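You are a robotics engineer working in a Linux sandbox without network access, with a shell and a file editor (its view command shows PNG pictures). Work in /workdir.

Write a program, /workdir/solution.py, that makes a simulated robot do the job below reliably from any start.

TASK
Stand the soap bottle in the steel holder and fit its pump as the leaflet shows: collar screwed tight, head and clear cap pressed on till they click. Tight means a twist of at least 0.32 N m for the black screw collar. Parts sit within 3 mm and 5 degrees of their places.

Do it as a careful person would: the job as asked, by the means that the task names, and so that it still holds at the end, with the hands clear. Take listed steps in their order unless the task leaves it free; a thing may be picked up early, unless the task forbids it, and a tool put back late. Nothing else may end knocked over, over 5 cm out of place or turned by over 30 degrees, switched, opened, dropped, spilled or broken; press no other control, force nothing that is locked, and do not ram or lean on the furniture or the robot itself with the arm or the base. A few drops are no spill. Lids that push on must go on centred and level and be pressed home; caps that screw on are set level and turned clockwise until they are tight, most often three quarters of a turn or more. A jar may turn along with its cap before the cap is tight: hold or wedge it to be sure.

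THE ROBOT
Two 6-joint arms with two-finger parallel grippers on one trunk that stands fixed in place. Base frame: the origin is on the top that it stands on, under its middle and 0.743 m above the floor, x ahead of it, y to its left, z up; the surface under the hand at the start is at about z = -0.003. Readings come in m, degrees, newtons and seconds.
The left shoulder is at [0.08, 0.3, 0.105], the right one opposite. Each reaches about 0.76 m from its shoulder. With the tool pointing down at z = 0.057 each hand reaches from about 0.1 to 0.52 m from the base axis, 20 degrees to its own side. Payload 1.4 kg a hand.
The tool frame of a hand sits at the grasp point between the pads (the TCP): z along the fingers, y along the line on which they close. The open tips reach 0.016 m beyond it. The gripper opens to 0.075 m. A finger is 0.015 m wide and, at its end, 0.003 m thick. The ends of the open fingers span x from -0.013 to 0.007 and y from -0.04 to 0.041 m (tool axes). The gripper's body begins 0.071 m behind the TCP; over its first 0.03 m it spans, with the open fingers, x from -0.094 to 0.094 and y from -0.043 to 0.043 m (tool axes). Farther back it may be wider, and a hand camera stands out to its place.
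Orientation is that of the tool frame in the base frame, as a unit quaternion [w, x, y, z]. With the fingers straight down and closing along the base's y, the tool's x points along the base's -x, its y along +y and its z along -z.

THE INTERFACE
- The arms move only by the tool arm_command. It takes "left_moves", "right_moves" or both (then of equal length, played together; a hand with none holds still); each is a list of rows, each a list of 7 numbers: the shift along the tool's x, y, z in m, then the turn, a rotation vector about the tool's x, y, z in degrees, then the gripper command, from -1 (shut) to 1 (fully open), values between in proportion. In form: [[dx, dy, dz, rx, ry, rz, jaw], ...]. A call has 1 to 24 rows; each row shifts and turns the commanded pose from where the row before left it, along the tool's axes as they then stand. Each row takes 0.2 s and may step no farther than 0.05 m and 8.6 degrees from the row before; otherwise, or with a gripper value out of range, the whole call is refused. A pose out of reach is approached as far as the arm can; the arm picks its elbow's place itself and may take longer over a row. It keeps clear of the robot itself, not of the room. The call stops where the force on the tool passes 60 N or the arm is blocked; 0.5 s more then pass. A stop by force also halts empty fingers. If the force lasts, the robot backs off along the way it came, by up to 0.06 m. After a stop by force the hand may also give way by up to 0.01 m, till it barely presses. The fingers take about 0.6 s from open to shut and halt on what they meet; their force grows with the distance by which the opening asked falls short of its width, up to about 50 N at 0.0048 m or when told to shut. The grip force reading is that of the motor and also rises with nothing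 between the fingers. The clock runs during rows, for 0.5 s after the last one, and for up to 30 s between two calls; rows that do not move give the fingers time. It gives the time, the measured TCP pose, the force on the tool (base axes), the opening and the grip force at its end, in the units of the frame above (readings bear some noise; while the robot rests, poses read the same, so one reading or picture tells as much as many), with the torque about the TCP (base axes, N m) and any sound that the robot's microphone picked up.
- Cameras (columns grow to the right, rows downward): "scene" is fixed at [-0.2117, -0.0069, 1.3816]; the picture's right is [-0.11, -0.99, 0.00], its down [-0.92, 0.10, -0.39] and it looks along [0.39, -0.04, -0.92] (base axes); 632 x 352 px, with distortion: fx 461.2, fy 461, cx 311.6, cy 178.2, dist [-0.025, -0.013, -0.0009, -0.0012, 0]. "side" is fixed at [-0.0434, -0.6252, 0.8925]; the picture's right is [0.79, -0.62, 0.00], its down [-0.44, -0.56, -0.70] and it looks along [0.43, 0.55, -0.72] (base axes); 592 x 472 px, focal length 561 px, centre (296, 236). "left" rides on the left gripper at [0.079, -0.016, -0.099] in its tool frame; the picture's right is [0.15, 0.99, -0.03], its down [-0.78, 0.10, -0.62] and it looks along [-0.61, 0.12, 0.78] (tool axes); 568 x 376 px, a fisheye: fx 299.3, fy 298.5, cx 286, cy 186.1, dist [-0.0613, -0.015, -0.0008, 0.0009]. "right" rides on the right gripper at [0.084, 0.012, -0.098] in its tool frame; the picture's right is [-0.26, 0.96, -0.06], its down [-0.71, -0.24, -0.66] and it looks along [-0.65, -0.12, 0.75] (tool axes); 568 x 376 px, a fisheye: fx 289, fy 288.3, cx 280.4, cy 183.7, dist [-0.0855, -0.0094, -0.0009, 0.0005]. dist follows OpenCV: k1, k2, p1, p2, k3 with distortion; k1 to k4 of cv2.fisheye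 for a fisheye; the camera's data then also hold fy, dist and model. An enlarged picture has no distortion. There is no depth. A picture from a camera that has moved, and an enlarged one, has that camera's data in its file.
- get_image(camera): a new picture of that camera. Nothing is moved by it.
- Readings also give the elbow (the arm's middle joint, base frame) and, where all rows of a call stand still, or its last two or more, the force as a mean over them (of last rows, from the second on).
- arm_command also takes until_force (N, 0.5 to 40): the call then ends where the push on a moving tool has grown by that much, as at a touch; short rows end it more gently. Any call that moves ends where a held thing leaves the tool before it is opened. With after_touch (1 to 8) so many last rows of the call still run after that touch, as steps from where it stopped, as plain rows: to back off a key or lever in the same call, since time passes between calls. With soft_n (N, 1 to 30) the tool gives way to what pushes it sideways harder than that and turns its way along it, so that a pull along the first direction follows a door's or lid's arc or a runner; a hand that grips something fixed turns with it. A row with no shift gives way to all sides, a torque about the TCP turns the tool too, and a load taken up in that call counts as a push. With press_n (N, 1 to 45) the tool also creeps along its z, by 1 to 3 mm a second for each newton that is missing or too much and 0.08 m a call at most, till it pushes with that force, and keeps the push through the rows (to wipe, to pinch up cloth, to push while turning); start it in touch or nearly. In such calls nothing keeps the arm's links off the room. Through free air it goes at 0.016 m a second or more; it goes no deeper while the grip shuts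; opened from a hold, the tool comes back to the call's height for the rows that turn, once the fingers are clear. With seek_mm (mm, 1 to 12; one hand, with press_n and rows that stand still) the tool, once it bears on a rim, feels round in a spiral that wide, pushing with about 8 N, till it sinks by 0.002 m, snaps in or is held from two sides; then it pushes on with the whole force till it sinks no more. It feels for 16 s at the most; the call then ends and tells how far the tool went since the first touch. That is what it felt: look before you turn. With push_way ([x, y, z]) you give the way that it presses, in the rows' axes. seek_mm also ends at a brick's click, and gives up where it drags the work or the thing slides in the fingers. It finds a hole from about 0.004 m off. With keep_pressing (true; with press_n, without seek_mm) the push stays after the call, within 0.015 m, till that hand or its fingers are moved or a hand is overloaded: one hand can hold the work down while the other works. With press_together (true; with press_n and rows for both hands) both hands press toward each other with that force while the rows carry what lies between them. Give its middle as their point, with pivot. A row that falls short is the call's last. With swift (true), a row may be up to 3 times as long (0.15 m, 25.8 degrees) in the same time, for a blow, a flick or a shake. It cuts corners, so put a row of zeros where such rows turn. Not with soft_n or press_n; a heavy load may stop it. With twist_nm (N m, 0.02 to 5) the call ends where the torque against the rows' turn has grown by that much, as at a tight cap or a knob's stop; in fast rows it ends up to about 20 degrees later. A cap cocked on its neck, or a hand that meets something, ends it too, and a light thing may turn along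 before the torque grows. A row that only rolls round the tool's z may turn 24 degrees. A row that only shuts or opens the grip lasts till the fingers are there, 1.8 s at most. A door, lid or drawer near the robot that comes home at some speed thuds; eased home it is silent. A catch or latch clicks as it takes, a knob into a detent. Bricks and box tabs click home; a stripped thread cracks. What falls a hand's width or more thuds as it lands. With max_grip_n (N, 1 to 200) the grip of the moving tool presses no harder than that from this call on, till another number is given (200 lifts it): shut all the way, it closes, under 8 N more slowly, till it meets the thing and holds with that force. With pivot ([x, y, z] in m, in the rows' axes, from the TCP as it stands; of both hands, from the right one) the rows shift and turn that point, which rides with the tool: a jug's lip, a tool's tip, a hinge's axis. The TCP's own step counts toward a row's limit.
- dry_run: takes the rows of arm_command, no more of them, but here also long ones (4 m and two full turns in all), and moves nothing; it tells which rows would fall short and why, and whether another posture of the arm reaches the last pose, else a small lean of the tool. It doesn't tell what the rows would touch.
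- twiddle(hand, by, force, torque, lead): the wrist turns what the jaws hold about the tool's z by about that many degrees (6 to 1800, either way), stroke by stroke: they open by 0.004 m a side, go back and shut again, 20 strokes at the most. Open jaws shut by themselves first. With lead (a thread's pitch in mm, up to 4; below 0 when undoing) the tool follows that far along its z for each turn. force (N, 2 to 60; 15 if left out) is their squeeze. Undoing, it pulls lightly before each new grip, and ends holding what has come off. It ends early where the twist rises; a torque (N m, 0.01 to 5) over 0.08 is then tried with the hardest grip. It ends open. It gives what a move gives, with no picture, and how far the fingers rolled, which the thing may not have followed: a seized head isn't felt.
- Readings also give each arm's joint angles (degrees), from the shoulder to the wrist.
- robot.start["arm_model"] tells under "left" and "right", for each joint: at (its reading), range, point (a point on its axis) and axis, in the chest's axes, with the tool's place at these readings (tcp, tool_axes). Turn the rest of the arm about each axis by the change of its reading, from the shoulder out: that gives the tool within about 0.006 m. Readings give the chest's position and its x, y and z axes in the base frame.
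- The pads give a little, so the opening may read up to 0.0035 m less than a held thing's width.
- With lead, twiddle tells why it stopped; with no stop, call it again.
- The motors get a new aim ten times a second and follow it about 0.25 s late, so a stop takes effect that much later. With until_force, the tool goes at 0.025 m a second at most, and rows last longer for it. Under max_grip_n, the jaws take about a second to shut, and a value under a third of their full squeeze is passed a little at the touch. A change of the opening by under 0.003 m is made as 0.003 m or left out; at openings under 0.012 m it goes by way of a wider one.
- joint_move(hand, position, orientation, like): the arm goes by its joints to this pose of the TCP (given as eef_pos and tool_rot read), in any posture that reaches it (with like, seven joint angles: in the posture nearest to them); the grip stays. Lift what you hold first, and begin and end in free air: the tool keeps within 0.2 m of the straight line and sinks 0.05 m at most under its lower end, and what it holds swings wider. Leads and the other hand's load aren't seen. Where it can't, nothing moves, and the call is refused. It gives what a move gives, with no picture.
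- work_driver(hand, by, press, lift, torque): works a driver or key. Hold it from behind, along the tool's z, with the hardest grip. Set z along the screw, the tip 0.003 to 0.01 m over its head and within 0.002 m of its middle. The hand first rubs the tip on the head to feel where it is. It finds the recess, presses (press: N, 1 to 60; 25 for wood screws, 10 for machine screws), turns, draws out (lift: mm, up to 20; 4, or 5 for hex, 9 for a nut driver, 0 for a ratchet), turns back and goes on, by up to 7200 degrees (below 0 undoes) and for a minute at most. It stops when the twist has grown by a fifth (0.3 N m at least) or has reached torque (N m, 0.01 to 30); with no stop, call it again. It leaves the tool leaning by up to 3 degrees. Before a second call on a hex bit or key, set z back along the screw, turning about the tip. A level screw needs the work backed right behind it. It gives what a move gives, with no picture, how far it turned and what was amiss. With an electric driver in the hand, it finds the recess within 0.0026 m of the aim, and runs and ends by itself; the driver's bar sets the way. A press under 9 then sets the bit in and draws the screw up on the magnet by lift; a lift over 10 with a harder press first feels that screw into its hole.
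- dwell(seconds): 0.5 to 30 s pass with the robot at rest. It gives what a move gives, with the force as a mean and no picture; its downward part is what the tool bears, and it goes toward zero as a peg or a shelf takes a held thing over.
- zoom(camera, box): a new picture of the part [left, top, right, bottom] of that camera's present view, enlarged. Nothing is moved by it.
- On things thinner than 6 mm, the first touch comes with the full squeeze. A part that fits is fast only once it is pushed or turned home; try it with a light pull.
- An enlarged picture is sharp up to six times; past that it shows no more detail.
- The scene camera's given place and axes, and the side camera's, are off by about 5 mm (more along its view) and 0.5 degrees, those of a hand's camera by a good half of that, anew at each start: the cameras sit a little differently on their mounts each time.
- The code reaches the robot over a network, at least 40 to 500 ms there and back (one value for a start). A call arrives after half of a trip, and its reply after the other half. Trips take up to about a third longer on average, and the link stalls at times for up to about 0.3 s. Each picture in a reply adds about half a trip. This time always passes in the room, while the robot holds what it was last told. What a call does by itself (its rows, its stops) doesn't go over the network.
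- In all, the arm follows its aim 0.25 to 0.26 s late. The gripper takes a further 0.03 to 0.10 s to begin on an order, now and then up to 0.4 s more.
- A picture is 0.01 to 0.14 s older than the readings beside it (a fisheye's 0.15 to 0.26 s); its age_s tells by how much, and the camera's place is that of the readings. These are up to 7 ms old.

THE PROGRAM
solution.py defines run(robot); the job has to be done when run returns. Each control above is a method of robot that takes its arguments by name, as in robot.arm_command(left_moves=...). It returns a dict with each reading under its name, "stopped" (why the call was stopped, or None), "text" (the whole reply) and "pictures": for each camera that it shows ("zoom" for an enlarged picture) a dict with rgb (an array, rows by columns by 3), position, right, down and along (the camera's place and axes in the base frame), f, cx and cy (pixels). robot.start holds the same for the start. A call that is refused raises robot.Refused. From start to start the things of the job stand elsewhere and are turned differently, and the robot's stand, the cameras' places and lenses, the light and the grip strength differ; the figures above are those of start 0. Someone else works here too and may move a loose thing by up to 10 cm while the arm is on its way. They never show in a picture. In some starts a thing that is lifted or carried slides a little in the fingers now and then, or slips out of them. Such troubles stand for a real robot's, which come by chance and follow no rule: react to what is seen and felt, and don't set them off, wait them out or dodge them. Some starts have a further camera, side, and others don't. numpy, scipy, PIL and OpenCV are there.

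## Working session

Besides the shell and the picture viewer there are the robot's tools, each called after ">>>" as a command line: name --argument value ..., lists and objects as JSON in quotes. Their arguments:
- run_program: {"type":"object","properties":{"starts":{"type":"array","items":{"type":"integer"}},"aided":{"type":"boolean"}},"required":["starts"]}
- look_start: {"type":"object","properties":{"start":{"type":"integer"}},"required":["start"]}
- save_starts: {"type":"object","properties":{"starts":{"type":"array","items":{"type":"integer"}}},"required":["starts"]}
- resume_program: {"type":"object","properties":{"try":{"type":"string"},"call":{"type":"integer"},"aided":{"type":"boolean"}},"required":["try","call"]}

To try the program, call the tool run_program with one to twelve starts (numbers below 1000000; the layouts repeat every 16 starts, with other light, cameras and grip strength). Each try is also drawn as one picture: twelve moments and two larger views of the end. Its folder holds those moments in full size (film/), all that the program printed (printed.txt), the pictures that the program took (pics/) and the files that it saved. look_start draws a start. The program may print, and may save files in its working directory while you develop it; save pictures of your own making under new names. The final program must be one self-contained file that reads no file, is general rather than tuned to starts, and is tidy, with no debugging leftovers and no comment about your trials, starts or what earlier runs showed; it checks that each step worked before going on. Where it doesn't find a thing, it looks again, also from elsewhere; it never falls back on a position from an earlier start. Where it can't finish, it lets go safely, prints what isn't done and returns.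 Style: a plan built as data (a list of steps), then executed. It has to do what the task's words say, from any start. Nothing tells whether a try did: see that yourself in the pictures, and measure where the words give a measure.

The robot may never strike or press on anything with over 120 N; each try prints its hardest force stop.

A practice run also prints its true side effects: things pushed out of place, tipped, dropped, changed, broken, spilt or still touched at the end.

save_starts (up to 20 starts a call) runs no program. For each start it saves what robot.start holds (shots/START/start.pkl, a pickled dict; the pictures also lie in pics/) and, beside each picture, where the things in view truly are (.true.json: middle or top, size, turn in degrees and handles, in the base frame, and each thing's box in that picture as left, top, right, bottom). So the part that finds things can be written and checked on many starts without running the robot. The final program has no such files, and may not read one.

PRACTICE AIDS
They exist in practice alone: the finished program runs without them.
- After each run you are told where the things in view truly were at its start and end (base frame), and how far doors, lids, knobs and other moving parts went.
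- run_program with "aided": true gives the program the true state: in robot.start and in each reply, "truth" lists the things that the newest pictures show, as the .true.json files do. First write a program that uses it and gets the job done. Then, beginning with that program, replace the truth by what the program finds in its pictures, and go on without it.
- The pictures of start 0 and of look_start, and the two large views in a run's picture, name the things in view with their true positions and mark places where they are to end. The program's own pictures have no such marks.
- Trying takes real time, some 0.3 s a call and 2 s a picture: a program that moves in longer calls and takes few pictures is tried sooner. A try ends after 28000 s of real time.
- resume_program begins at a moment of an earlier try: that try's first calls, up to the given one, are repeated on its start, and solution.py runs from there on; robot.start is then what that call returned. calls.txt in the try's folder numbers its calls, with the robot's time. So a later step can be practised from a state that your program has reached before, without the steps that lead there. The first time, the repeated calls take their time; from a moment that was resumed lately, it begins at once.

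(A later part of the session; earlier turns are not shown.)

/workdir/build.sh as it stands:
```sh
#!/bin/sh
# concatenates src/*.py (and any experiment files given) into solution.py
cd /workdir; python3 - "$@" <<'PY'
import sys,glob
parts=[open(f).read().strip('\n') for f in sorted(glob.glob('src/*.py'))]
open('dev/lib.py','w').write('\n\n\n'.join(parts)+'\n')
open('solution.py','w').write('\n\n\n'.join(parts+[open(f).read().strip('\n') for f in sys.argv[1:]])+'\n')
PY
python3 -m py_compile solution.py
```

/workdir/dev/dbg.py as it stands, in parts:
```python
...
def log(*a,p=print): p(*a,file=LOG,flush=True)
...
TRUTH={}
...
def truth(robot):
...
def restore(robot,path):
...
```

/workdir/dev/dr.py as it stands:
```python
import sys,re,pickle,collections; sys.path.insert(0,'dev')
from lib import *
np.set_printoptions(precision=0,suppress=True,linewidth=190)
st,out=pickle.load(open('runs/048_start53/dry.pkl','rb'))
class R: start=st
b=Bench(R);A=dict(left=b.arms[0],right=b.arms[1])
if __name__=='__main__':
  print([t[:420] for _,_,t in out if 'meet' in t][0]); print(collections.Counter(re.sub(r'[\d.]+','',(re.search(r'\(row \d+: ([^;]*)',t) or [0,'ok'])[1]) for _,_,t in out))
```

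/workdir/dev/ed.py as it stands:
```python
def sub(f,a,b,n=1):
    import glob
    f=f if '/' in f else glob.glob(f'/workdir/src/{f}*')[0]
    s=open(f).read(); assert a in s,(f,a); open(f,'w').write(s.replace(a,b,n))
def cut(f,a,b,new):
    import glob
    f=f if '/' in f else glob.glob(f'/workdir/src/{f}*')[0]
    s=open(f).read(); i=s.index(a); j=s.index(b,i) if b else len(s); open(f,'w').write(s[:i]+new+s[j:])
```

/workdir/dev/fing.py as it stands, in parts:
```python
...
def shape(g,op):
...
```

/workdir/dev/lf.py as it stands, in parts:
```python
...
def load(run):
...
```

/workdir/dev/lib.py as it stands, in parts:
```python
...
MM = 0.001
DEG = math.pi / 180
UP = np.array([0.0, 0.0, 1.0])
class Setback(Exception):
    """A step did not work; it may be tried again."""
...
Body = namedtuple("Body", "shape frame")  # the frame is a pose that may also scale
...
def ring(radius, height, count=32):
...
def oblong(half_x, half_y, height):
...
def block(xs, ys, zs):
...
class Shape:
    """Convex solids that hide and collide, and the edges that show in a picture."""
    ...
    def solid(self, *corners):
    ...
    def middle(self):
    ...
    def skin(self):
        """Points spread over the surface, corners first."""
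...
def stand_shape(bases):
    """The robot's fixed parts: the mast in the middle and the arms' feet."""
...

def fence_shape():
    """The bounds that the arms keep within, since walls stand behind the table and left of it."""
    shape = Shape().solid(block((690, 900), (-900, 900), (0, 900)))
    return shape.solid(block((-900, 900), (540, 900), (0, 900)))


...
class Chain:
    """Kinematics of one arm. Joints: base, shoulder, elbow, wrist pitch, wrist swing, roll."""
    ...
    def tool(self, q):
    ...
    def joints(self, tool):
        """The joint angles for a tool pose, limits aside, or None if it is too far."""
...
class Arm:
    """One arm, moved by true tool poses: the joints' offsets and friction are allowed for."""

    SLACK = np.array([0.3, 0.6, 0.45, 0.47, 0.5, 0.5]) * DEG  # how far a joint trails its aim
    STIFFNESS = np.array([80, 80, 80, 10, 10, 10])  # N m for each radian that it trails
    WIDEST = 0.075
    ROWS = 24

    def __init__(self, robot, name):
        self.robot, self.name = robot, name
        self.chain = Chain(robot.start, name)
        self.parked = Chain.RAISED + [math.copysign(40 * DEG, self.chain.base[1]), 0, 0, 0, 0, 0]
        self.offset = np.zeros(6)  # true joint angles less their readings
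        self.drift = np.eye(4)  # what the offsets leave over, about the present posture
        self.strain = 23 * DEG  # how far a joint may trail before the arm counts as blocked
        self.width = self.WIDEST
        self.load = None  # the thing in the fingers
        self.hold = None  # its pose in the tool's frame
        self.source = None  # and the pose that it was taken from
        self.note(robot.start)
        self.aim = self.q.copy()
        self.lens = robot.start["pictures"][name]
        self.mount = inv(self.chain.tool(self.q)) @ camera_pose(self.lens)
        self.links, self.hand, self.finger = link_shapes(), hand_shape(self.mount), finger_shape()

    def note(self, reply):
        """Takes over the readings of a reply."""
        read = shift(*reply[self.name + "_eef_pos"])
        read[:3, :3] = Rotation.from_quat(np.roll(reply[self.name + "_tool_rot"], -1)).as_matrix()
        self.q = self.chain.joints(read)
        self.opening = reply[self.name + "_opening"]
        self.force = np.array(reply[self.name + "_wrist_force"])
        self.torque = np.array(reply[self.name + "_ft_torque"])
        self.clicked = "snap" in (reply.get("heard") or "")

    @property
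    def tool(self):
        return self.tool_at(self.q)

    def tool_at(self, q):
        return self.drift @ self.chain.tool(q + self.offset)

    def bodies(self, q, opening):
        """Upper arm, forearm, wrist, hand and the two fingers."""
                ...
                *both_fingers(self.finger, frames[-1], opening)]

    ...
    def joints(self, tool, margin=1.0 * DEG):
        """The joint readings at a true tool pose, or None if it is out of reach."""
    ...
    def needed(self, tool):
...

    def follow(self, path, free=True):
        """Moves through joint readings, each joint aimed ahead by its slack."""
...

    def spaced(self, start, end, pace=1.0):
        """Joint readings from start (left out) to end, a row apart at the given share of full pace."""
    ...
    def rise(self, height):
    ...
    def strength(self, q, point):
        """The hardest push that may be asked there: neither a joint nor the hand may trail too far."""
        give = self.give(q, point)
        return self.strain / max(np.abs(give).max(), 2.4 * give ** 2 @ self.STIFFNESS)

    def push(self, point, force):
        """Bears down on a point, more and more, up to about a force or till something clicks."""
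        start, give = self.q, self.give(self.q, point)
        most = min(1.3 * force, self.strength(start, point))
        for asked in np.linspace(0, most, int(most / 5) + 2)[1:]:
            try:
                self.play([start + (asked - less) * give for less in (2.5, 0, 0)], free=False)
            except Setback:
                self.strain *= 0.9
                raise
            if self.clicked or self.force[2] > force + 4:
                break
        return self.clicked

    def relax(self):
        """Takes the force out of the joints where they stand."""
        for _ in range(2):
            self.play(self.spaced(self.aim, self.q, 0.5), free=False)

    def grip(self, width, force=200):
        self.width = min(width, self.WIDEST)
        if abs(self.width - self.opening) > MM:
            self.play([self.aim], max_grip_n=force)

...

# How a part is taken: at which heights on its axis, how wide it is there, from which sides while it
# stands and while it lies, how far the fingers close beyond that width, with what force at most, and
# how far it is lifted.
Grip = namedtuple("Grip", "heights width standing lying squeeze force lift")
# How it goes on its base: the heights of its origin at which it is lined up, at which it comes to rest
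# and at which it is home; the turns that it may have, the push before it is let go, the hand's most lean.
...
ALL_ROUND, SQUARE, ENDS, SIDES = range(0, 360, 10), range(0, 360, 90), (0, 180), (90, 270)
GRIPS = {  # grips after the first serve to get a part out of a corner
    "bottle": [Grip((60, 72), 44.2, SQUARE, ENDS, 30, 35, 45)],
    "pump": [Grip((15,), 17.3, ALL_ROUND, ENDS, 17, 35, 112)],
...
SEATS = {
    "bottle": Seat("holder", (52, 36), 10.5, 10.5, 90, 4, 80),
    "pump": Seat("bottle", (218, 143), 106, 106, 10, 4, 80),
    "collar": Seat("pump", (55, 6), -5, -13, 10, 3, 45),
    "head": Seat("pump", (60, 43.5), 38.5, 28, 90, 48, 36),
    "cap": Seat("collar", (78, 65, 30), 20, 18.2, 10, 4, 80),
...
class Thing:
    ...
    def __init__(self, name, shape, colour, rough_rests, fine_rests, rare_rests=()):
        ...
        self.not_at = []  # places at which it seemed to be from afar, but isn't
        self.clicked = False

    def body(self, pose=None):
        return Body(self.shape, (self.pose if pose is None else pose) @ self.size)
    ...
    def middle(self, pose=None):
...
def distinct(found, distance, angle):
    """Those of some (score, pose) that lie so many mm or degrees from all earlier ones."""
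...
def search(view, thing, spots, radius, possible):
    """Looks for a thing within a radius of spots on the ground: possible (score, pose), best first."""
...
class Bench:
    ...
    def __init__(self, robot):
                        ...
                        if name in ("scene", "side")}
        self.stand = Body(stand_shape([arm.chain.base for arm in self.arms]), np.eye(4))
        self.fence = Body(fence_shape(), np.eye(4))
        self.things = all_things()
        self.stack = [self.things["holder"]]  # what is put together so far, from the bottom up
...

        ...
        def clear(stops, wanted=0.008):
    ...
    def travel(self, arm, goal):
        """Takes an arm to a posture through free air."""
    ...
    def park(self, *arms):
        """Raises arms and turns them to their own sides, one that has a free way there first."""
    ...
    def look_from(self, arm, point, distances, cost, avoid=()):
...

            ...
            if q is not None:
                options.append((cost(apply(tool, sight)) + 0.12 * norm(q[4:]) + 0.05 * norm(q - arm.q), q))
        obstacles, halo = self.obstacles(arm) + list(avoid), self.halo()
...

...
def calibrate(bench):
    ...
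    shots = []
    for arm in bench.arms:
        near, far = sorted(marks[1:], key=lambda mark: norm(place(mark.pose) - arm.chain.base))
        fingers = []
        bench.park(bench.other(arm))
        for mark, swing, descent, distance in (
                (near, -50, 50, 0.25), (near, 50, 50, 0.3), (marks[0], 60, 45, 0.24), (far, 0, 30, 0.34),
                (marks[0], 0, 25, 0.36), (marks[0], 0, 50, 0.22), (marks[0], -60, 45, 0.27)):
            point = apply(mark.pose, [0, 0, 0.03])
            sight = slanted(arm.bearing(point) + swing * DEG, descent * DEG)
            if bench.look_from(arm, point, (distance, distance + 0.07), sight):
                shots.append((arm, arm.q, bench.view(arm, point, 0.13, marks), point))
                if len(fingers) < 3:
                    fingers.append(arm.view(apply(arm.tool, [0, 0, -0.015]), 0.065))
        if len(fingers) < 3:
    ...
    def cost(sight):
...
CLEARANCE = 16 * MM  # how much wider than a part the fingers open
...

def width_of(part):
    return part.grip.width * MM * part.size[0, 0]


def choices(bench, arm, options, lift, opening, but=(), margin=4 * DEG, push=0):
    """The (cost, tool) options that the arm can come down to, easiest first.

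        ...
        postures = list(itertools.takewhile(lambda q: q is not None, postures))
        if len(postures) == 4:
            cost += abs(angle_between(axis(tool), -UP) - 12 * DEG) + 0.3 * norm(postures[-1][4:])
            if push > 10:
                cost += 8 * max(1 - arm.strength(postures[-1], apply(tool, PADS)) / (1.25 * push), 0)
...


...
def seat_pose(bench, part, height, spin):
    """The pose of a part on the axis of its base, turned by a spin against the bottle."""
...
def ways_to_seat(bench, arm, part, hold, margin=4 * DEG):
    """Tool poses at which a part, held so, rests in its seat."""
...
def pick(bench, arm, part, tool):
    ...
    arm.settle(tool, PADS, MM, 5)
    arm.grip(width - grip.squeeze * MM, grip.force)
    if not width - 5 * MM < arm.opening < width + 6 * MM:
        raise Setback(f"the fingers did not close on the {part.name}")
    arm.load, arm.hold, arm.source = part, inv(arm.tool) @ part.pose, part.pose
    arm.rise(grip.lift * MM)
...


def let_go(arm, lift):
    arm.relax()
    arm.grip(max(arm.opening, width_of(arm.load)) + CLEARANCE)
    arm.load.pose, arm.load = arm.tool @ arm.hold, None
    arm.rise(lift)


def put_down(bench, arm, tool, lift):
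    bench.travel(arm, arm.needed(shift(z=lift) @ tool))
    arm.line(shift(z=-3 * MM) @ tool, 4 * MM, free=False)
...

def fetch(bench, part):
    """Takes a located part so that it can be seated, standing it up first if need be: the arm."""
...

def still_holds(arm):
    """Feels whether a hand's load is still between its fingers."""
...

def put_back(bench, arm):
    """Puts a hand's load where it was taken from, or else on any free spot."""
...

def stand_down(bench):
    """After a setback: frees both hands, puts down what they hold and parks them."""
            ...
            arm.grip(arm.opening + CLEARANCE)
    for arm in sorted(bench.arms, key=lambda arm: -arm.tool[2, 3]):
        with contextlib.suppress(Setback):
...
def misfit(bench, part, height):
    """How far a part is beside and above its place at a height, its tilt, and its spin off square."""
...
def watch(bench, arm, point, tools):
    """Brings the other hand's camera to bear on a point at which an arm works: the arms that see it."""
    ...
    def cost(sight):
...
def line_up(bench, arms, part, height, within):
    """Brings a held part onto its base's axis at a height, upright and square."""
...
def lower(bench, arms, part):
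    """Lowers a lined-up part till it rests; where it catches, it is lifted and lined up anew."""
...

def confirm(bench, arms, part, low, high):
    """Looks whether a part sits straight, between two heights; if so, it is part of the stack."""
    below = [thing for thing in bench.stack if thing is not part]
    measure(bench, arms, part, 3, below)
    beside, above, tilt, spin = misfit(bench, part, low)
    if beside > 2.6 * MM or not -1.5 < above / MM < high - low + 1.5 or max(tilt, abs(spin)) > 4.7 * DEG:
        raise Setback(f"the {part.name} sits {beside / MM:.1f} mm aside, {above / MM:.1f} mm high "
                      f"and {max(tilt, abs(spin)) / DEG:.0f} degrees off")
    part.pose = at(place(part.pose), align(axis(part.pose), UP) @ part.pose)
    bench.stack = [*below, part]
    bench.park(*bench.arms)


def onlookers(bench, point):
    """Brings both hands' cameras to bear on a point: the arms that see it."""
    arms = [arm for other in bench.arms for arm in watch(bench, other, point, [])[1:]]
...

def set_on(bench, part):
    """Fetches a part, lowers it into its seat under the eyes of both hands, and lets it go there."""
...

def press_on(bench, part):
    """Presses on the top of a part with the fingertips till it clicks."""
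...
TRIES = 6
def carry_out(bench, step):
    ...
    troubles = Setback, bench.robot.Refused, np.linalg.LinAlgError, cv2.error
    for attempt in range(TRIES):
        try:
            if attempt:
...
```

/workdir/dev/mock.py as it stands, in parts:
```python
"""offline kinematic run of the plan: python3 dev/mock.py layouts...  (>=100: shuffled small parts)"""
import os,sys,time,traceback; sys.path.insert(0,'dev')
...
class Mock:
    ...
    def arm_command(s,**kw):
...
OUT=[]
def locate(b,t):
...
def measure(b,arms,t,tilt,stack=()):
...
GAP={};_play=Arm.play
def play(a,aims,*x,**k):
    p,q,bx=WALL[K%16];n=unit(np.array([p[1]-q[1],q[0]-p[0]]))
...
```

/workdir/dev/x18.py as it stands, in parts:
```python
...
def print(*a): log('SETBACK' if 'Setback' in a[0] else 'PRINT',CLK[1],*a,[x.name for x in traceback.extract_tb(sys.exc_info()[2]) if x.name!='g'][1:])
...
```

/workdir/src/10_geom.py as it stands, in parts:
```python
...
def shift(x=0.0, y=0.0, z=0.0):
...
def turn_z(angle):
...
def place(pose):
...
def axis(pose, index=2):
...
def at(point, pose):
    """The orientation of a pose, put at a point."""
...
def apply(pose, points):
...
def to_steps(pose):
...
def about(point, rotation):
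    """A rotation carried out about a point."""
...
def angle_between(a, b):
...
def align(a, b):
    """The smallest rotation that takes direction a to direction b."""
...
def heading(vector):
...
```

```bash
cd /workdir && cat >> dev/dr.py <<'E'
  def gaps(a,q):
    B=a.bodies(q,.075);res=[]
    for nm,bd in zip(('upper','fore','wrist','hand','fing','fing'),B):
        if nm=='upper': continue
        P=apply(bd.frame,bd.shape.skin)
        for i,(on,pl,fr) in enumerate([(n,p,np.eye(4)) for n,p in zip(('mfoot','mneck','mast','head','plate','hub','plate','hub'),b.stand.shape.solids)]+([('shoulder',B[0].shape.solids[0],B[0].frame),('upper',B[0].shape.solids[1],B[0].frame)] if nm in('hand','fing') else [])):
            g=(apply(inv(fr),P)@pl[:,:3].T+pl[:,3]).max(1)-bd.shape.berth;k=g.argmin()
            res.append((g[k]*1e3,nm,on,bd.shape.skin[k]*1e3,P[k]*1e3))
    return sorted(res,key=lambda r:r[0])
  G=collections.defaultdict(list);OK=collections.defaultdict(list)
  for n,qs,t in out:
    m=re.search(r'\(row (\d+): the arm would meet the robot.s body; short by ([\d.]+)',t);a=A[n]
    if m:
        k=int(m[1])-1;d=norm(place(a.chain.tool(qs[k])-a.chain.tool(qs[k-1])));q=qs[k]+(qs[k-1]-qs[k])*min(float(m[2])/d,1);g=gaps(a,q)[0];G[g[1:3]].append(int(g[0]))
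        if g[0]>6: print('%d'%g[0],*g[1:],q/DEG)
    elif 'meet' not in t: g=gaps(a,qs[-1])[0];OK[g[1:3]].append(int(g[0]))
  for k in G: print(k,sorted(G[k]),'ok',sorted(OK[k])[:6])
  print(gaps(b.arms[1],np.array([-18,-2,40,85,10,16])*DEG)[:2])
E
python dev/dr.py | tail -n +3
```

```text
7 fing shoulder [-110.   22.  -52.] [117. 344. 101.] [  7.   3.  48.  78. -12. -93.]
34 fing plate [ 7.  0. 16.] [ 47. 398.  59.] [ 97.   1.  35.  79.  12. -74.]
9 hand shoulder [  5. -60. -92.] [132. 309.  87.] [-20. -14.  62.  55.  -5.  81.]
22 hand shoulder [  5.  60. -70.] [ 36. 193. 114.] [-63. -32.  58.  56. -16. -86.]
8 hand upper [ 120.   -3. -121.] [ 85. 232. 107.] [-62.  36.  41.  63.  51. -24.]
22 fing shoulder [  7.  19. -41.] [ 91. 218. 116.] [-93. -29.  47.  72.  -4.  83.]
13 fing shoulder [  7.  25. -55.] [ 89. 234. 119.] [-47. -33.  50.  67.  -2. -66.]
12 hand mneck [-110.   60.  -70.] [ 16.  57. 134.] [-101.  -29.   52.   61.   11.   52.]
15 fing plate [-52.   2. -34.] [ 35. 424.  40.] [95. 28. 35. 82. 22. 33.]
6 fing plate [ 7.  6. -5.] [ 76. 184.  16.] [-67. -19.  57.  49. -16. -29.]
15 fing plate [-36.  10. -19.] [ 34. 175.  39.] [-114.  -51.   68.   45.    7.   91.]
11 fing plate [-13.  16. -34.] [114. 186.  33.] [-64. -42.  68.  40.  13. -93.]
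15 fing plate [-100.    8.  -52.] [ 116. -188.   40.] [-80.  41.  -9.  62. -28. -60.]
10 fing shoulder [-110.   22.  -52.] [123. 262. 130.] [  8. -41.  49.  76.   8.  94.]
6 hand plate [  5.  60. -70.] [113. 231.  33.] [ 14. -31.  82.  28. -39. -69.]
11 fing plate [-11.   0.   9.] [   6. -368.   32.] [-122.    6.   43.   72.    2.  -70.]
28 fing plate [ 7.  0. 16.] [  76. -412.   53.] [-79.  17.  28.  85. -15.  82.]
33 fing plate [ 7.  0. 16.] [  91. -208.   58.] [ 82. -10.  40.  77. -19.  79.]
19 hand plate [ 90.  31. -91.] [  67. -410.   48.] [-76.  -0.  51.  29. -11. -15.]
11 fing shoulder [  0.  16. -34.] [ 100. -365.  113.] [-34. -32.  48.  77.   6. -92.]
12 fing plate [-5.  0. 16.] [ 100. -179.   31.] [ 89. -30.  54.  63.   2. -99.]
35 fing plate [ 7.  0. 16.] [  49. -405.   60.] [-78.   5.  34.  78. -19.  62.]
19 hand upper [ 109.   36. -117.] [ -26. -397.  209.] [-122.   26.   28.   84.   12.  -25.]
15 hand upper [ 97.   6. -91.] [ 135. -334.  151.] [-62.  -1.  39.  81. -29.  42.]
8 hand shoulder [  5. -60. -92.] [  96. -367.  127.] [-95. -46.  60.  57.   6.  77.]
9 fing plate [ 7.  0. 16.] [  32. -182.   30.] [ 43.  35.  42.  75.  46. -74.]
9 fing shoulder [  7.  19. -41.] [ 125. -314.  115.] [-16. -34.  49.  70.   1.  48.]
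8 fing plate [ 7.  0. 16.] [ 111. -413.   31.] [-111.  -10.   52.   60.   27.   42.]
9 fing plate [-57.  21. -44.] [ 108. -364.   34.] [-25. -15.  64.  50.  -9.  85.]
8 fing shoulder [  7.  19. -41.] [   1. -330.   92.] [-136.   -3.   48.   74.  -25.   77.]
('hand', 'mneck') [-24, -10, -10, -8, -4, 12] ok [-15, -7, -6, -6, -2, 2]
('hand', 'shoulder') [-14, 0, 8, 9, 22] ok [-13, -6, -3, -2, 1, 4]
('fing', 'mneck') [-22, -17, -11, -8, -2] ok [-12, -9, 0, 1, 6, 8]
('wrist', 'mast') [-28, -28, -27, -25, -25, -11] ok [-12, -11, -7, -3, 1, 2]
('fing', 'plate') [-12, -8, -4, -4, -3, 1, 2, 5, 6, 8, 9, 9, 11, 11, 12, 15, 15, 15, 28, 33, 34, 35] ok [-4, -1, 0, 0, 3, 3]
('fing', 'shoulder') [-5, -4, 0, 1, 5, 7, 8, 9, 10, 11, 13, 22] ok [3, 6, 6, 10, 12, 18]
('wrist', 'mneck') [-23] ok [45, 86]
('hand', 'upper') [-4, 8, 15, 19] ok [0, 1, 1, 3, 4, 4]
('hand', 'hub') [-11] ok []
('hand', 'mfoot') [-18, -8, 0] ok [-16, -16, -4, 1, 3, 5]
('fing', 'mfoot') [-5, -4, -4, -2] ok [-12, 9, 10, 12, 20, 21]
('hand', 'plate') [-21, -3, 1, 6, 19] ok [-19, -16, -10, -9, -6, -5]
('hand', 'mast') [-24, -22, -22] ok [-15, 2, 20, 22, 26, 26]
[(np.float64(3.5331405605464337), 'fing', 'shoulder', array([7., 0., 2.]), array([ 118., -311.,   93.])), (np.float64(9.076440560546438), 'fing', 'upper', array([7., 0., 2.]), array([ 118., -311.,   93.]))]
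```

```bash
cd /workdir && python - <<'E'
import sys; sys.path.insert(0,'dev')
from ed import *
cut('40','''def fence_shape''',None,'''def fence_shape(bases):
    """Where the arms don't go: walls stand behind the table and left of it, and the robot guards its feet."""
    shape = Shape().solid(block((690, 900), (-900, 900), (0, 900)))
    for base in bases:
        foot = np.r_[base[:2], 0] / MM
        shape.solid(ring(64, 24, 8) + foot, ring(64, 135, 8) + foot)
        shape.solid(oblong(46, 116, -10) + foot, oblong(46, 116, 36) + foot, oblong(30, 112, 58) + foot)
    return shape.solid(block((-900, 900), (540, 900), (0, 900)))
''')
sub('70','''        self.stand = Body(stand_shape([arm.chain.base for arm in self.arms]), np.eye(4))
        self.fence = Body(fence_shape(), np.eye(4))
''','''        bases = [arm.chain.base for arm in self.arms]
        self.stand, self.fence = Body(stand_shape(bases), np.eye(4)), Body(fence_shape(bases), np.eye(4))
''')
sub('70','''                options.append((cost(apply(tool, sight)) + 0.12 * norm(q[4:]) + 0.05 * norm(q - arm.q), q))''',
'''                effort = 0.12 * norm(q[4:]) + 0.05 * norm(q - arm.q) + 0.5 * arm.distrust(q)
                options.append((cost(apply(tool, sight)) + effort, q))''')
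sub('55','''        self.width = self.WIDEST
''','''        self.mishaps = []  # postures in which the present step went wrong
        self.width = self.WIDEST
''')
cut('55','''    def play(''','''    def follow(''','''    def distrust(self, q):
        """How much has gone wrong about a posture: 1 for each mishap right there."""
        return sum(max(1 - norm(q - other) / (30 * DEG), 0) for other in self.mishaps)

    def holds(self):
        """Whether the load is still between the fingers, which shut if it isn't."""
        return self.load is not None and self.opening > 0.7 * self.load.width

    def rows(self, aims):
        """Joint aims as the argument of a call."""
        jaw = float(np.clip(2 * self.width / self.WIDEST - 1, -1, 1))
        poses = [self.chain.tool(q) for q in (self.aim, *aims)]
        steps = [to_steps(inv(a) @ b) for a, b in zip(poses, poses[1:])]
        return {self.name + "_moves": [[*step[:3].round(6).tolist(), *(step[3:] / DEG).round(4).tolist(), jaw]
                                       for step in steps]}

    def play(self, aims, free=True, **options):
        """Moves through joint aims. `free`: they end with nothing pushing on the hand.

        A soft load may seem to leave the fingers as it gives; if it is still there, the move goes on.
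        """
        aims, alarms = np.clip(aims, Chain.LOW, Chain.HIGH), 0
        while len(aims):
            aims = np.vstack([self.spaced(start, end, 1.38) for start, end in zip([self.aim, *aims], aims)])
            batch = aims[:self.ROWS]
            reply = self.robot.arm_command(**self.rows(batch), **options)
            self.note(reply)
            stop = reply["stopped"] or "out of reach" * ("out of reach" in reply["text"])
            self.aim = self.q.copy() if stop else batch[-1]
            aims = aims[np.argmin(norm(batch - self.q, axis=1)) if stop else self.ROWS:]
            alarms += bool(stop)
            if self.load and not self.holds():
                raise Setback(f"the {self.load.name} is not in the fingers")
            if stop and ("left the tool" not in stop or alarms > 4):
                raise Setback(f"the {self.name} arm: {stop}")
        if free:
            self.aim = self.q + np.clip(self.aim - self.q, -1.2 * self.SLACK, 1.2 * self.SLACK)

''')
cut('55','''    def push(''','''    def relax(''','''    def push(self, point, force):
        """Bears down on a point, more and more, up to about a force or till something clicks.

        Where the hand twists under the load, it is steered back.
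        """
        start, give, twist = self.tool, self.give(self.q, point), 0.0
        most = min(1.3 * force, self.strength(self.q, point))
        while most > 12 and "fall short" in self.robot.dry_run(**self.rows([self.q + most * give]))["text"]:
            most *= 0.9
        for asked in np.linspace(0, most, int(most / 5) + 2)[1:]:
            twist += 0.7 * to_steps(self.tool @ inv(start))[5]
            q = self.needed(about(point, turn_z(-np.clip(twist, -6 * DEG, 6 * DEG))) @ start)
            try:
                self.play([q + (asked - less) * give for less in (2.5, 0, 0)], free=False)
            except Setback:
                if self.clicked or asked < 12:
                    break
                return self.push(point, 0.65 * asked)
            if self.clicked or self.force[2] > force + 4:
                break
        return self.clicked

''')
sub('55','''        self.strain = 23 * DEG  # how far a joint may trail before the arm counts as blocked
''','')
sub('55','''    WIDEST = 0.075
''','''    STRAIN = 23 * DEG  # how far a joint may trail before the arm counts as blocked
    WIDEST = 0.075
''')
sub('55','self.strain / max','self.STRAIN / max')
sub('60','''    @property
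    def tilt(self):''','''    @property
    def width(self):
        """Where it is gripped."""
        return self.grip.width * MM * self.size[0, 0]

    @property
    def tilt(self):''')
cut('85','def width_of(','def choices(','')
import glob,re
for f in glob.glob('src/*.py')+['dev/mock.py']:
    s=open(f).read();open(f,'w').write(re.sub(r'width_of\(([a-z.]+)\)',r'\1.width',s))
cut('60','# How a part is taken','# How it goes on','''# How a part is taken: at which heights on its axis, how wide it is there, from which sides while it
# stands and while it lies, with what force at most, and how far it is lifted.
Grip = namedtuple("Grip", "heights width standing lying force lift")
''')
cut('60','''    "bottle": [Grip''','''}
SEATS''','''    "bottle": [Grip((60, 72), 44.2, SQUARE, ENDS, 35, 45)],
    "pump": [Grip((15,), 17.3, ALL_ROUND, ENDS, 35, 112)],
    "collar": [Grip((12.5,), 37.4, ALL_ROUND, ENDS, 200, 55), Grip((13,), 26, (), SIDES, 20, 40)],
    "head": [Grip((12.5,), 20.1, (*range(-20, 21, 10), *range(160, 201, 10)), SQUARE, 200, 40)],
    "cap": [Grip((34,), 37.5, ALL_ROUND, ENDS, 6, 55), Grip((25,), 50, (), SIDES, 6, 40)],
''')
sub('85','''        if len(postures) == 4:
            cost += abs(angle_between(axis(tool), -UP) - 12 * DEG) + 0.3 * norm(postures[-1][4:])
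''','''        if len(postures) == 4 and (distrust := max(map(arm.distrust, postures))) < 1.4:
            cost += abs(angle_between(axis(tool), -UP) - 12 * DEG) + 0.3 * norm(postures[-1][4:]) + 3 * distrust
''')
cut('85','''    arm.grip(width - grip.squeeze''','''    arm.load, arm.hold, arm.source''','''    arm.grip(0, grip.force)
    if not 0.78 * width < arm.opening < width + 6 * MM:
        raise Setback(f"the fingers did not close on the {part.name}")
''')
cut('85','def let_go(','def put_down(','''def let_go(arm, lift):
    part, arm.load = arm.load, None
    arm.relax()
    part.pose = arm.tool @ arm.hold
    arm.grip(max(arm.opening, part.width) + CLEARANCE)
    arm.rise(lift)


''')
cut('85','def still_holds(','def put_back(','')
cut('85','''    for arm in bench.arms:
        arm.relax()
        if arm.load and not still''','''    for arm in sorted(bench.arms''','''    for arm in bench.arms:
        arm.mishaps.append(arm.q)
        if part := arm.load:
            part.pose = arm.tool @ arm.hold
            beside, above, *_ = misfit(bench, part, part.seat.rest)
            if not arm.holds():
                arm.load, part.pose = None, seat_pose(bench, part, part.seat.rest, 0) if beside < 0.02 else None
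            elif beside < 3 * MM and above < 3 * MM and part.name != "head":  # it stays there by itself
                arm.load = None
        arm.relax()
        if not arm.load and arm.opening > arm.width + 3 * MM:
            arm.grip(arm.opening + CLEARANCE)
''')
E
grep -n "misfit" src/*.py | head -3; sed -n 1,200p dev/mock.py; grep -h "fall short" -r runs/048_start53/log.txt | head -2; python - <<'E'
import pickle
st,out=pickle.load(open('/workdir/runs/048_start53/dry.pkl','rb'));print([t for _,_,t in out if 'meet' not in t][0])
E
```

```text
src/85_grasp.py:216:            beside, above, *_ = misfit(bench, part, part.seat.rest)
src/88_fitting.py:10:def misfit(bench, part, height):
src/88_fitting.py:34:        beside, above, tilt, spin = misfit(bench, part, height)
"""offline kinematic run of the plan: python3 dev/mock.py layouts...  (>=100: shuffled small parts)"""
import os,sys,time,traceback; sys.path.insert(0,'dev')
from tr import *
import lib
np.set_printoptions(precision=0,suppress=True,linewidth=190)
NM=dict(rack='bottle board',board='cap board')
class Mock:
    def __init__(s,k):
        s.start=pickle.load(open(f'shots/{k}/start.pkl','rb'));s.r={k:v for k,v in s.start.items() if k!='pictures'};s.r.update(stopped=None,text='');s.rows=0;s.floor=0
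    def arm_command(s,**kw):
        h='left' if 'left_moves' in kw else 'right';T=shift(*s.r[h+'_eef_pos']);T[:3,:3]=Rotation.from_quat(np.roll(s.r[h+'_tool_rot'],-1)).as_matrix()
        for r in kw[h+'_moves']:
            assert norm(r[:3])<.05 and norm(r[3:6])<8.6;T=T@from_steps(np.r_[r[:3],np.array(r[3:6])*DEG]);s.rows+=1
        s.r[h+'_eef_pos']=place(T);s.r[h+'_tool_rot']=np.roll(Rotation.from_matrix(T[:3,:3]).as_quat(),1);s.r[h+'_opening']=max((r[6]+1)/2*.075,s.floor);return dict(s.r)
def make(k):
    R=Mock(k%16);b=Bench(R);T=short(truths(k%16));b.scale=T['holder']['size'][0]/.106;b.table=T['holder']['foot_top_z'][0];rng=np.random.default_rng(k)
    for a in b.arms: a.offset=rng.normal(0,1.2*DEG,6);a.SLACK=a.SLACK*0
    for n,t in b.things.items():
        tr=T[NM.get(n,n)];c=np.array(tr['centre']);Y=turn_z(tr['yaw']*DEG);t.size=scaled(b.scale if n not in('leaflet','board') else 1)
        if n=='leaflet': t.pose=at(c,Y)@shift(*-np.array(tr['size'])/2);continue
        if tr['tilt']>45: Y=Y@turn_z(math.pi*(rng.integers(2)+.5*(n=='head')))@turn_y(90*DEG)@turn_z(rng.uniform(1,5))
        t.pose=at(c-t.middle(Y),Y)
    if k>=100:
        t=b.things['holder'];t.pose=shift(*rng.uniform(-.02,.02,2))@t.pose@turn_z(rng.uniform(0,7))
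        for n in ('collar','head','cap'):
            t=b.things[n];c=t.middle()
            while True:
                Y=turn_z(rng.uniform(0,7))@turn_y(DEG*rng.choice({'cap':[90,90,90,0],'head':[0,0,90,180],'collar':[0,0,0,90,180]}[n]))@turn_z(rng.uniform(1,5));p=b.ground(c+rng.uniform(-.07,.07,3))
                t.pose=at(p-t.middle(Y)*[1,1,0]-UP*t.heights(Y)[0],Y)
                if gaps_to([t.body(shift(z=.008)@t.pose)],[o.body() for o in b.resting([t])]+[b.stand]).min()>.006: break
    return b
OUT=[]
def locate(b,t):
    V=[]
    class W: pass
    def view(a,*k): w=W();w.pose=a.tool@a.mount;return w
    b.view=view;lib.correct=lambda *a:np.eye(4)
    for i in range(2):
        V.append(close_view(b,t,t.middle(),V))
        if V[-1] is None: raise Setback('no view')
    if angle_between(*[place(v.pose)-t.middle() for v in V])<30*DEG: OUT.append('(narrow)')
    if 'V' in os.environ: OUT.append(str([(int(angle_between(place(v.pose)-t.middle(),UP)/DEG),int(100*norm(place(v.pose)-t.middle()))) for v in V]))
def measure(b,arms,t,tilt,stack=()):
    if arms[0].load is t: t.pose=arms[0].tool@arms[0].hold
def hook(n,f):
    g=getattr(lib,n)
    def h(*a): r=g(*a);return f(r,*a) or r
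    setattr(lib,n,h)
lib.locate,lib.measure=locate,measure;Arm.push=lambda a,p,f:(f>20 and OUT.append("F%d"%(.83*a.strength(a.q,p)))) or (f>30 and not a.load)
hook('plan_grasp',lambda r,b,t:OUT.append('%s%s%d'%(r[0].name[0].upper(),'' if r[2] is None else '~%d:'%(r[2]/DEG),angle_between(axis(r[1]),-UP)/DEG)))
hook('watch',lambda r,*a:OUT.append('MONO') if len(r)<2 else None)
hook('plan_screwing',lambda r,b,c:OUT.append('%s%d T%.2f %s g%.1f l%d'%(r[0].name[0].upper(),len(r[1])*6-6,[t for t,x,_ in braces(b,b.other(r[0])) if np.allclose(x,r[2])][0],'back' if axis(r[2],1)[2]*np.sign(axis(hand_pose(UP,0,1,1.57),1)[2])>0 else 'straight',1+1000*gaps_to(both_fingers(r[0].finger,r[2],0),[b.stack[1].body()])[0],angle_between(axis(r[2]),-UP)/DEG)))
def pd(b,arm,*a):
    t=arm.load;PD(b,arm,*a);m=t.middle();z=axis(t.pose);q=round(t.tilt/(90*DEG))
    P=align(z,UP if q==0 else -UP if q==2 else z*[1,1,0])@t.pose;P=shift(*m-t.middle(P))@P;t.pose=shift(z=b.ground(m)[2]-t.heights(P)[0])@P
    OUT.append('(%d)'%(angle_between(z,axis(t.pose))/DEG))
PD=lib.put_down;lib.put_down=pd
def st(r,*a):
    c=B.things['collar'];c.pose=shift(z=-min(.004*B.scale,misfit(B,c,-13)[1]))@c.pose;return misfit(B,c,-13)[1]<.001
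hook('stroke',st)
WALL={0:((0,.57),(.7,.575),.73),1:((.4,.555),(.77,.53),.76),2:((0,.6),(.77,.53),.75),3:((.25,.57),(.74,.54),.72),4:((0,.49),(.7,.49),.65),5:((.1,.56),(.73,.535),.72),6:((.42,.53),(.77,.5),.76),7:((.2,.5),(.7,.535),.72),8:((0,.6),(.69,.59),.68),9:((.25,.48),(.71,.44),.69),10:((.3,.58),(.74,.56),.71),11:((0,.5),(.77,.495),.77),12:((0,.62),(.7,.61),.69),13:((0,.59),(.67,.63),.68),14:((.3,.6),(.66,.14),2),15:((0,.505),(.71,.475),.7)}
GAP={};_play=Arm.play
def play(a,aims,*x,**k):
    p,q,bx=WALL[K%16];n=unit(np.array([p[1]-q[1],q[0]-p[0]]))
    for u in aims:
        P=np.vstack([apply(B.frame,np.vstack(B.shape.corners)) for B in a.bodies(u,a.opening)])[:,:2]
        g=min(-((P-p)@n).max(),bx-P[:,0].max());f=[s.name for s in traceback.extract_stack() if s.name in('park','calibrate','close_view','watch','pick','set_on','screw_tight','press_on','raise_hands')][-1][:5]
        GAP[f]=min(GAP.get(f,9),g)
    _play(a,aims,*x,**k)
Arm.play=play
def calib(b):
    class W: fixtures=0
    b.view=Arm.view=lib.plan_view=lambda *a:W();lib.find_mount=lambda *a:0;lib.adjust=lambda b,m,s,o:OUT.append('cal%d'%len(s)) or np.eye(4)
    P={n:t.pose for n,t in b.things.items()};calibrate(b)
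    for n,t in b.things.items(): t.pose=P[n]
if __name__=='__main__':
  for k in map(int,sys.argv[1:]):
    K=k;GAP.clear();B=b=make(k);OUT.clear();t0=time.time()
    try:
        raise_hands(b)
        b.park(*b.arms);"CAL" in os.environ and calib(b)
        for f,n in ((set_on,'bottle'),(set_on,'pump'),(set_on,'collar'),(screw_tight,'collar'),(set_on,'head'),(press_on,'head'),(set_on,'cap'),(press_on,'cap')):
            if n=='head' and 'SC' in os.environ: break
            if f is set_on and 'SC' in os.environ: t=b.things[n];t.pose=seat_pose(b,t,t.seat.rest,0);b.stack.append(t);b.view=lambda *a:0;lib.correct=lambda *a:np.eye(4);continue
            OUT.append('|'+(n[:3] if f is set_on else f.__name__[:2]));b.robot.floor=width_of(b.things[n])-.001 if f is not press_on else 0;f(b,b.things[n])
    except Setback as e: OUT.append('FAIL %s %s'%(e,[x.name for x in traceback.extract_tb(e.__traceback__)][1:]))
    print(k,*OUT,*['%s:%d'%(f,g*1000) for f,g in GAP.items() if g<-.01],'%ds'%(time.time()-t0),flush=True)
every row is in reach
```

```bash
cd /workdir && python - <<'E'
import sys; sys.path.insert(0,'dev')
from ed import *
cut('55','''    def holds(self):''','''    def rows(''','''    @property
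    def gripping(self):
        """Whether something keeps the fingers from closing as far as they are told."""
        return self.opening > self.width + 4 * MM

''')
sub('55','not self.holds()','not self.gripping')
sub('55','''self.needed(about(point, turn_z(-np.clip(twist, -6 * DEG, 6 * DEG))) @ start)''','''self.joints(about(point, turn_z(-np.clip(twist, -6 * DEG, 6 * DEG))) @ start, -math.pi)''')
cut('85','''    for arm in bench.arms:
        arm.mishaps.append''','''    for arm in sorted(bench.arms''','''    for arm in bench.arms:
        arm.mishaps.append(arm.q)
        sort_out_load(bench, arm)
''')
sub('85','''def stand_down(''','''def sort_out_load(bench, arm):
    """Relaxes an arm and opens its hand, unless that holds a part which would fall."""
    with contextlib.suppress(Setback):
        arm.relax()
    if part := arm.load:
        part.pose = arm.tool @ arm.hold
        beside, above, *_ = misfit(bench, part, part.seat.rest)
        if not arm.gripping:
            arm.load, part.pose = None, seat_pose(bench, part, part.seat.rest, 0) if beside < 0.02 else None
        elif beside < 3 * MM and above < (-2 if part.name == "head" else 3) * MM:
            arm.load = None
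    if arm.gripping and not arm.load:
        arm.grip(arm.opening + CLEARANCE)


def stand_down(''')
cut('88','''def confirm(''','''def onlookers(''','''def confirm(bench, arms, part, low, high):
    """Looks whether a part sits straight, between two heights; if so, it is part of the stack."""
    below = [thing for thing in bench.stack if thing is not part]
    measure(bench, arms, part, 3, below)
    beside, above, tilt, spin = misfit(bench, part, low)
    askew = 0 if part.stuck else max(tilt, abs(spin))
    if beside > 2.6 * MM or not -1.5 < above / MM < high - low + 1.5 or askew > 4.7 * DEG:
        raise Setback(f"the {part.name} sits {beside / MM:.1f} mm aside, {above / MM:.1f} mm high "
                      f"and {max(tilt, abs(spin)) / DEG:.0f} degrees off")
    part.pose = at(place(part.pose), align(axis(part.pose), UP) @ part.pose)
    bench.stack = [*below, part]
    bench.park(*bench.arms)


''')
cut('88','''def set_on(''','''def press_on(''','''def bring(bench, arm, part):
    """Carries a part to above its seat, if it can be so that the other hand sees it too: the arms that do."""
    arms, lift = [], (part.seat.stops[0] - part.seat.rest) * MM * bench.scale
    for _, low in itertools.islice(distinct(ways_to_seat(bench, arm, part, arm.hold, 2 * DEG), 99, 25), 4):
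        bench.travel(arm, arm.needed(shift(z=lift) @ low))
        arms = watch(bench, arm, bench.stack[-1].top, [low])
        if len(arms) == 2:
            break
    if not arms:
        raise Setback(f"the {part.name} can't be seated as it is held")
    return arms


def set_on(bench, part):
    """Fetches a part, lowers it into its seat under the eyes of both hands, and lets it go there."""
    seat = part.seat
    locate(bench, part)
    if misfit(bench, part, seat.rest)[0] < 6 * MM:  # it is there already, and may sit as it should
        try:
            return confirm(bench, onlookers(bench, part.middle()), part, seat.home, seat.rest)
        except Setback:
            if part.stuck:
                raise
    arm = fetch(bench, part)
    arms = bring(bench, arm, part)
    measure(bench, arms, part, 4, bench.stack)
    for height in seat.stops:
        line_up(bench, arms, part, height, (3 if height == seat.stops[0] else 1) * MM)
    lower(bench, arms, part)
    part.clicked = arm.push(place(part.pose), seat.push)
    part.stuck = part.clicked or seat.push > 10
    if part.clicked:
        arm.hold = inv(arm.tool) @ shift(z=-misfit(bench, part, seat.home)[1]) @ part.pose
    let_go(arm, min((seat.stops[0] - seat.rest) * MM, 0.04))
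    return confirm(bench, arms, part, seat.home, seat.rest)


''')
sub('60','''        self.clicked = False
''','''        self.clicked = False
        self.stuck = False  # pushed on so hard that pulling at it would lift the bottle
''')
sub('95','''    for attempt in range(TRIES):
''','''    for arm in bench.arms:
        arm.mishaps.clear()
    for attempt in range(TRIES):
''')
sub('dev/mock.py','width_of(b.things[n])','b.things[n].width')
E
./build.sh; cat > /tmp/t.py <<'E'
import sys; sys.path.insert(0,'dev')
from ld import *
b=load('047_start60/state701',60);c=b.things['cap'];b.things['leaflet'].pose=at([.42,-.095,b.table],turn_z(-93*DEG))
try: set_on(b,c)
except Setback as e: print(e)
print(OUT)
E
python /tmp/t.py
```

```text
the fingers did not close on the cap
['R~90:24']
```

```bash
cd /workdir && grep -H "== set_on head" runs/047_start{59,50,48}/log.txt; cat > dev/x23.py <<'E'
def run(robot):
    b=restore(robot,'047_start59/state%d'%CALL);h=b.things['head']
    def ty():
        truth(b.robot);return 'true head %.1f bottle %.1f holder %.1f pump %.1f t%.1f'%(*[TRUTH[n]['yaw'] for n in('head','bottle','holder','pump')],TRUTH['head']['tilt'])
    P=Arm.play
    def play(a,aims,free=True,**k):
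        P(a,aims,free,**k)
        if not free: log('      yaw %.1f z %.1f'%(heading(axis(a.tool,1))/DEG,place(a.tool)[2]*1e3),'lag',(a.aim-a.q)/DEG,'F',a.force,'Tz %.2f'%a.torque[2],ty())
    Arm.play=play
    LG=let_go
    def lg(arm,lift):
        arm.relax();T=arm.tool;p=place(T@arm.hold);log('TWIST')
        for d in (2,4,6,8,10,6,2,-2,-6,-10,0): arm.follow([arm.needed(about(p,turn_z(d*DEG))@T)],free=False)
        LG(arm,lift)
    globals()['let_go']=lg
    try: set_on(b,h)
    except Exception: log(traceback.format_exc())
    log(ty())
E
echo "CALL=$(grep '== set_on head' runs/047_start59/log.txt | head -1 | sed 's/.*, \([0-9]*\)\].*/\1/')" >> dev/x23.py; tail -1 dev/x23.py; ./build.sh dev/dbg.py dev/x23.py
```

```text
runs/047_start59/log.txt:== set_on head [1056.7, 534] cpu 124
runs/047_start59/log.txt:== set_on head [1260.1, 618] cpu 142
runs/047_start50/log.txt:== set_on head [971.6, 558] cpu 131
runs/047_start48/log.txt:== set_on head [889.1, 573] cpu 126
CALL=534
```

>>> resume_program --try "047_start59" --call 534 --aided true

```text
start 59: the program ran to its end; ended at 1243 s after 146 calls; force stops 0; side effects: none; picture: runs/049_start59/film.png
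truly, at the start (base frame, m): steel holder middle [0.337, -0.092, 0.006], turned 167.0 degrees; hand soap bottle middle [0.338, 0.067, 0.053], turned -57.0 degrees; foaming pump middle [0.428, 0.145, 0.073], turned 174.0 degrees; black screw collar middle [0.245, -0.379, 0.004], turned -121.0 degrees; white pump head middle [0.414, -0.267, 0.009], turned -167.0 degrees; clear cap middle [0.366, -0.348, 0.017], turned 16.0 degrees; cap board middle [0.358, -0.354, -0.006], turned -77.0 degrees; bottle board middle [0.381, 0.113, 0.046], turned -94.0 degrees; pump leaflet middle [0.584, -0.407, 0.133], turned -87.0 degrees
truly, at the end (base frame, m): steel holder middle [0.337, -0.091, 0.006], turned 167.0 degrees; hand soap bottle middle [0.337, -0.092, 0.056], turned -12.0 degrees; foaming pump middle [0.337, -0.093, 0.081], turned 153.0 degrees; black screw collar middle [0.337, -0.092, 0.11], turned -80.0 degrees; white pump head middle [0.338, -0.09, 0.151], turned 164.0 degrees; clear cap middle [0.366, -0.348, 0.017], turned 98.0 degrees; cap board middle [0.359, -0.354, -0.006], turned -77.0 degrees; pump leaflet middle [0.584, -0.407, 0.133], turned -87.0 degrees
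```

```bash
cd /workdir && cat runs/049*/log.txt | sed 's/array//g; s/  */ /g' | cut -c1-190
```

```text
restored [ 0.07 0.08 -0.1 0.14 0.03 -0.03]
restored [-0.03 0. 0.02 -0.02 0.01 -0.03]
== set_on head [0, 534] cpu 1
 recog 544 head #1 [0.81 0.8 ] sup 212 True [ 409. -276. 11.] t0 h47
 plan head right direct q [ 7. 20. 13. 52. 11. -76.] lean 11
 meas 550 head #2 sc [0.7] at [ 408.7 -278.8 9.6] t0 hold [11.9 -0.3 55.2]
 meas 552 head #3 sc [0.74] at [ 408.7 -279.2 9.4] t0 hold [ 3.6 -0.8 25.8]
 meas 554 head #4 sc [0.76] at [ 409.2 -278.9 8.9] t0 hold [ 0.1 -0.4 7.6]
 gripped 19.8
 meas 557 head #5 sc [0.76] at [ 405.6 -279.2 43.2] t1 hold [0.2 0.3 7.4]
 watch ('right', ([ 38., 16., -21., 81., 3., -17.])) ('left', ([-36., -13., 57., -25., -32., -80.]))
 meas 564 head #6 sc [0.72 0.57] [0.58 0.52] side 2.2 z 59.0 tilt 0.6 spin -1.0 P106.05 hold [-0.3 0.1 8.2]
 meas 573 head #7 sc [0.71 0.55] [0.62 0.55] side 1.2 z 43.1 tilt 0.1 spin 0.2 P106.16 hold [-0.2 0.2 8. ]
 meas 581 head #8 sc [0.72 0.55] [0.61 0.56] side 1.3 z 44.1 tilt 0.3 spin 0.4 P106.19 hold [-0.3 0.1 8. ]
 meas 589 head #9 sc [0.71 0.51] [0.6 0.56] side 1.7 z 43.2 tilt 0.1 spin 0.1 P106.22 hold [-0.3 0.1 8.1]
 meas 592 head #10 sc [0.72 0.5 ] [0.61 0.56] side 1.6 z 43.2 tilt 0.0 spin 0.1 P106.23 hold [-0.3 0.2 8. ]
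 meas 598 head #11 sc [0.71 0.58] [0.6 0.57] side 0.1 z 43.3 tilt 0.3 spin -0.3 P106.28 hold [-0.4 0.1 8.2]
 yaw 143.8 z 171.1 lag [ 0.24 -0.54 0.38 -0.37 -0.18 0.33] F [4.3 3.3 4.6] Tz 0.03 true head 164.0 bottle -15.0 holder 167.0 pump 150.0 t0.0
 yaw 143.8 z 170.5 lag [0.07 0.84 0.64 0.15 0.04 0.06] F [-0.5 -0.2 1.7] Tz -0.01 true head 164.0 bottle -15.0 holder 167.0 pump 150.0 t0.0
 push 604 3 F [-0.5 -0.2 1.7]
 meas 606 head #12 sc [0.71 0.52] [0.62 0.57] side 0.1 z 38.6 tilt 0.2 spin -0.5 P106.27 hold [-0.3 0.1 8.1]
 yaw 143.6 z 170.3 lag [ 0.15 0.95 0.84 0.16 -0.08 0.03] F [0.6 1.2 4. ] Tz -0.03 true head 164.0 bottle -15.0 holder 167.0 pump 150.0 t0.0
 yaw 144.0 z 167.3 lag [-0.05 1.95 1.15 0.76 0.1 0.14] F [2.8 0.7 8.6] Tz 0.03 true head 164.0 bottle -15.0 holder 167.0 pump 150.0 t1.0
 yaw 143.9 z 165.6 lag [0.08 2.82 1.91 0.92 0.08 0.3 ] F [-0.8 -1. 9.9] Tz 0.02 true head 164.0 bottle -15.0 holder 167.0 pump 150.0 t1.0
 yaw 143.7 z 164.1 lag [0.24 3.64 2.81 1.01 0.08 0.39] F [-2.2 -1.3 13.1] Tz -0.02 true head 164.0 bottle -15.0 holder 167.0 pump 150.0 t1.0
 yaw 143.9 z 162.6 lag [0.09 4.78 3.29 1.44 0.17 0.38] F [ 1. 0.6 18.7] Tz -0.02 true head 164.0 bottle -15.0 holder 167.0 pump 150.0 t1.0
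 !! [1186.3, 622] None snap
 yaw 143.8 z 157.3 lag [0.01 5.17 3.83 1.5 0.28 0.38] F [ 0.8 1.1 22.2] Tz 0.02 true head 164.0 bottle -15.0 holder 167.0 pump 150.0 t2.0
 push 624 48 click F [ 0.8 1.1 22.2]
 yaw 143.7 z 161.3 lag [ 0.2 0.33 0.51 -0.04 -0. 0.07] F [-0.8 -0.6 1.4] Tz 0.00 true head 164.0 bottle -15.0 holder 167.0 pump 150.0 t2.0
 yaw 143.7 z 161.6 lag [ 0. 0.07 -0.02 0.05 0.13 0.01] F [0.4 0.2 0.9] Tz 0.00 true head 164.0 bottle -15.0 holder 167.0 pump 150.0 t2.0
TWIST
 yaw 145.6 z 161.6 lag [ 0.09 0.08 -0.04 0.46 0.48 -0.66] F [3.2 1. 1.9] Tz -0.05 true head 166.0 bottle -13.0 holder 167.0 pump 152.0 t2.0
 yaw 147.5 z 161.5 lag [ 0.08 0.1 -0.04 0.35 0.22 -0.55] F [-4. -1.5 -3.3] Tz -0.08 true head 168.0 bottle -12.0 holder 167.0 pump 153.0 t2.0
 yaw 149.4 z 161.9 lag [ 0.16 -0.06 0.16 0.35 0.29 -0.87] F [4. 3.1 0.8] Tz -0.13 true head 170.0 bottle -11.0 holder 167.0 pump 154.0 t2.0
 yaw 151.3 z 161.8 lag [-0.01 -0.33 0.59 0.32 0.3 -0.93] F [3.1 2.8 3.5] Tz -0.13 true head 172.0 bottle -11.0 holder 167.0 pump 154.0 t2.0
 yaw 153.4 z 161.6 lag [ 0.07 -0.51 0.38 0.49 0.05 -0.73] F [2.1 1.3 1.7] Tz -0.08 true head 174.0 bottle -11.0 holder 167.0 pump 154.0 t2.0
 yaw 149.9 z 161.8 lag [-0.12 -0.51 0.45 -0.24 -0.49 0.5 ] F [4. 2.9 2.1] Tz 0.10 true head 170.0 bottle -14.0 holder 167.0 pump 151.0 t2.0
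 yaw 146.5 z 161.8 lag [-0.15 -0.52 0.47 -0.53 -0.51 1.31] F [0.7 0.3 0.3] Tz 0.09 true head 167.0 bottle -15.0 holder 167.0 pump 149.0 t2.0
 yaw 142.6 z 161.7 lag [-0.12 -0.31 0.17 -0.27 -0.4 1.36] F [-0.5 -0.4 -1.3] Tz 0.09 true head 163.0 bottle -15.0 holder 167.0 pump 149.0 t2.0
 yaw 138.1 z 161.7 lag [-0.06 0.34 -0.44 -0.37 -0.55 0.96] F [-3. -1.8 -2.3] Tz 0.07 true head 159.0 bottle -15.0 holder 167.0 pump 149.0 t2.0
 yaw 134.7 z 161.5 lag [ 0.02 0.41 -0.27 -0.56 -0.29 1.35] F [-4.2 -3.2 -3.3] Tz 0.11 true head 155.0 bottle -15.0 holder 167.0 pump 149.0 t2.0
 yaw 143.5 z 161.8 lag [ 0.28 -0.04 0.23 0.03 0.2 -0.67] F [2.9 2.9 3.3] Tz -0.19 true head 164.0 bottle -12.0 holder 167.0 pump 153.0 t2.0
 yaw 143.2 z 161.7 lag [ 0.16 -0.04 0.03 -0.01 0.11 -0.09] F [-0.9 0.6 1.4] Tz -0.05 true head 164.0 bottle -12.0 holder 167.0 pump 153.0 t2.0
 yaw 143.2 z 161.6 lag [ 0.06 0.01 -0.04 0.02 -0.01 0.06] F [-1.3 -1. -0.3] Tz -0.03 true head 164.0 bottle -12.0 holder 167.0 pump 153.0 t2.0
 meas 673 head #13 sc [0.72 0.61] [0.61 0.58] side 0.2 z 29.1 tilt 1.4 spin -5.1 P106.35 hold [ 3.5 0.2 29.7]
true head 164.0 bottle -12.0 holder 167.0 pump 153.0 t2.0
```

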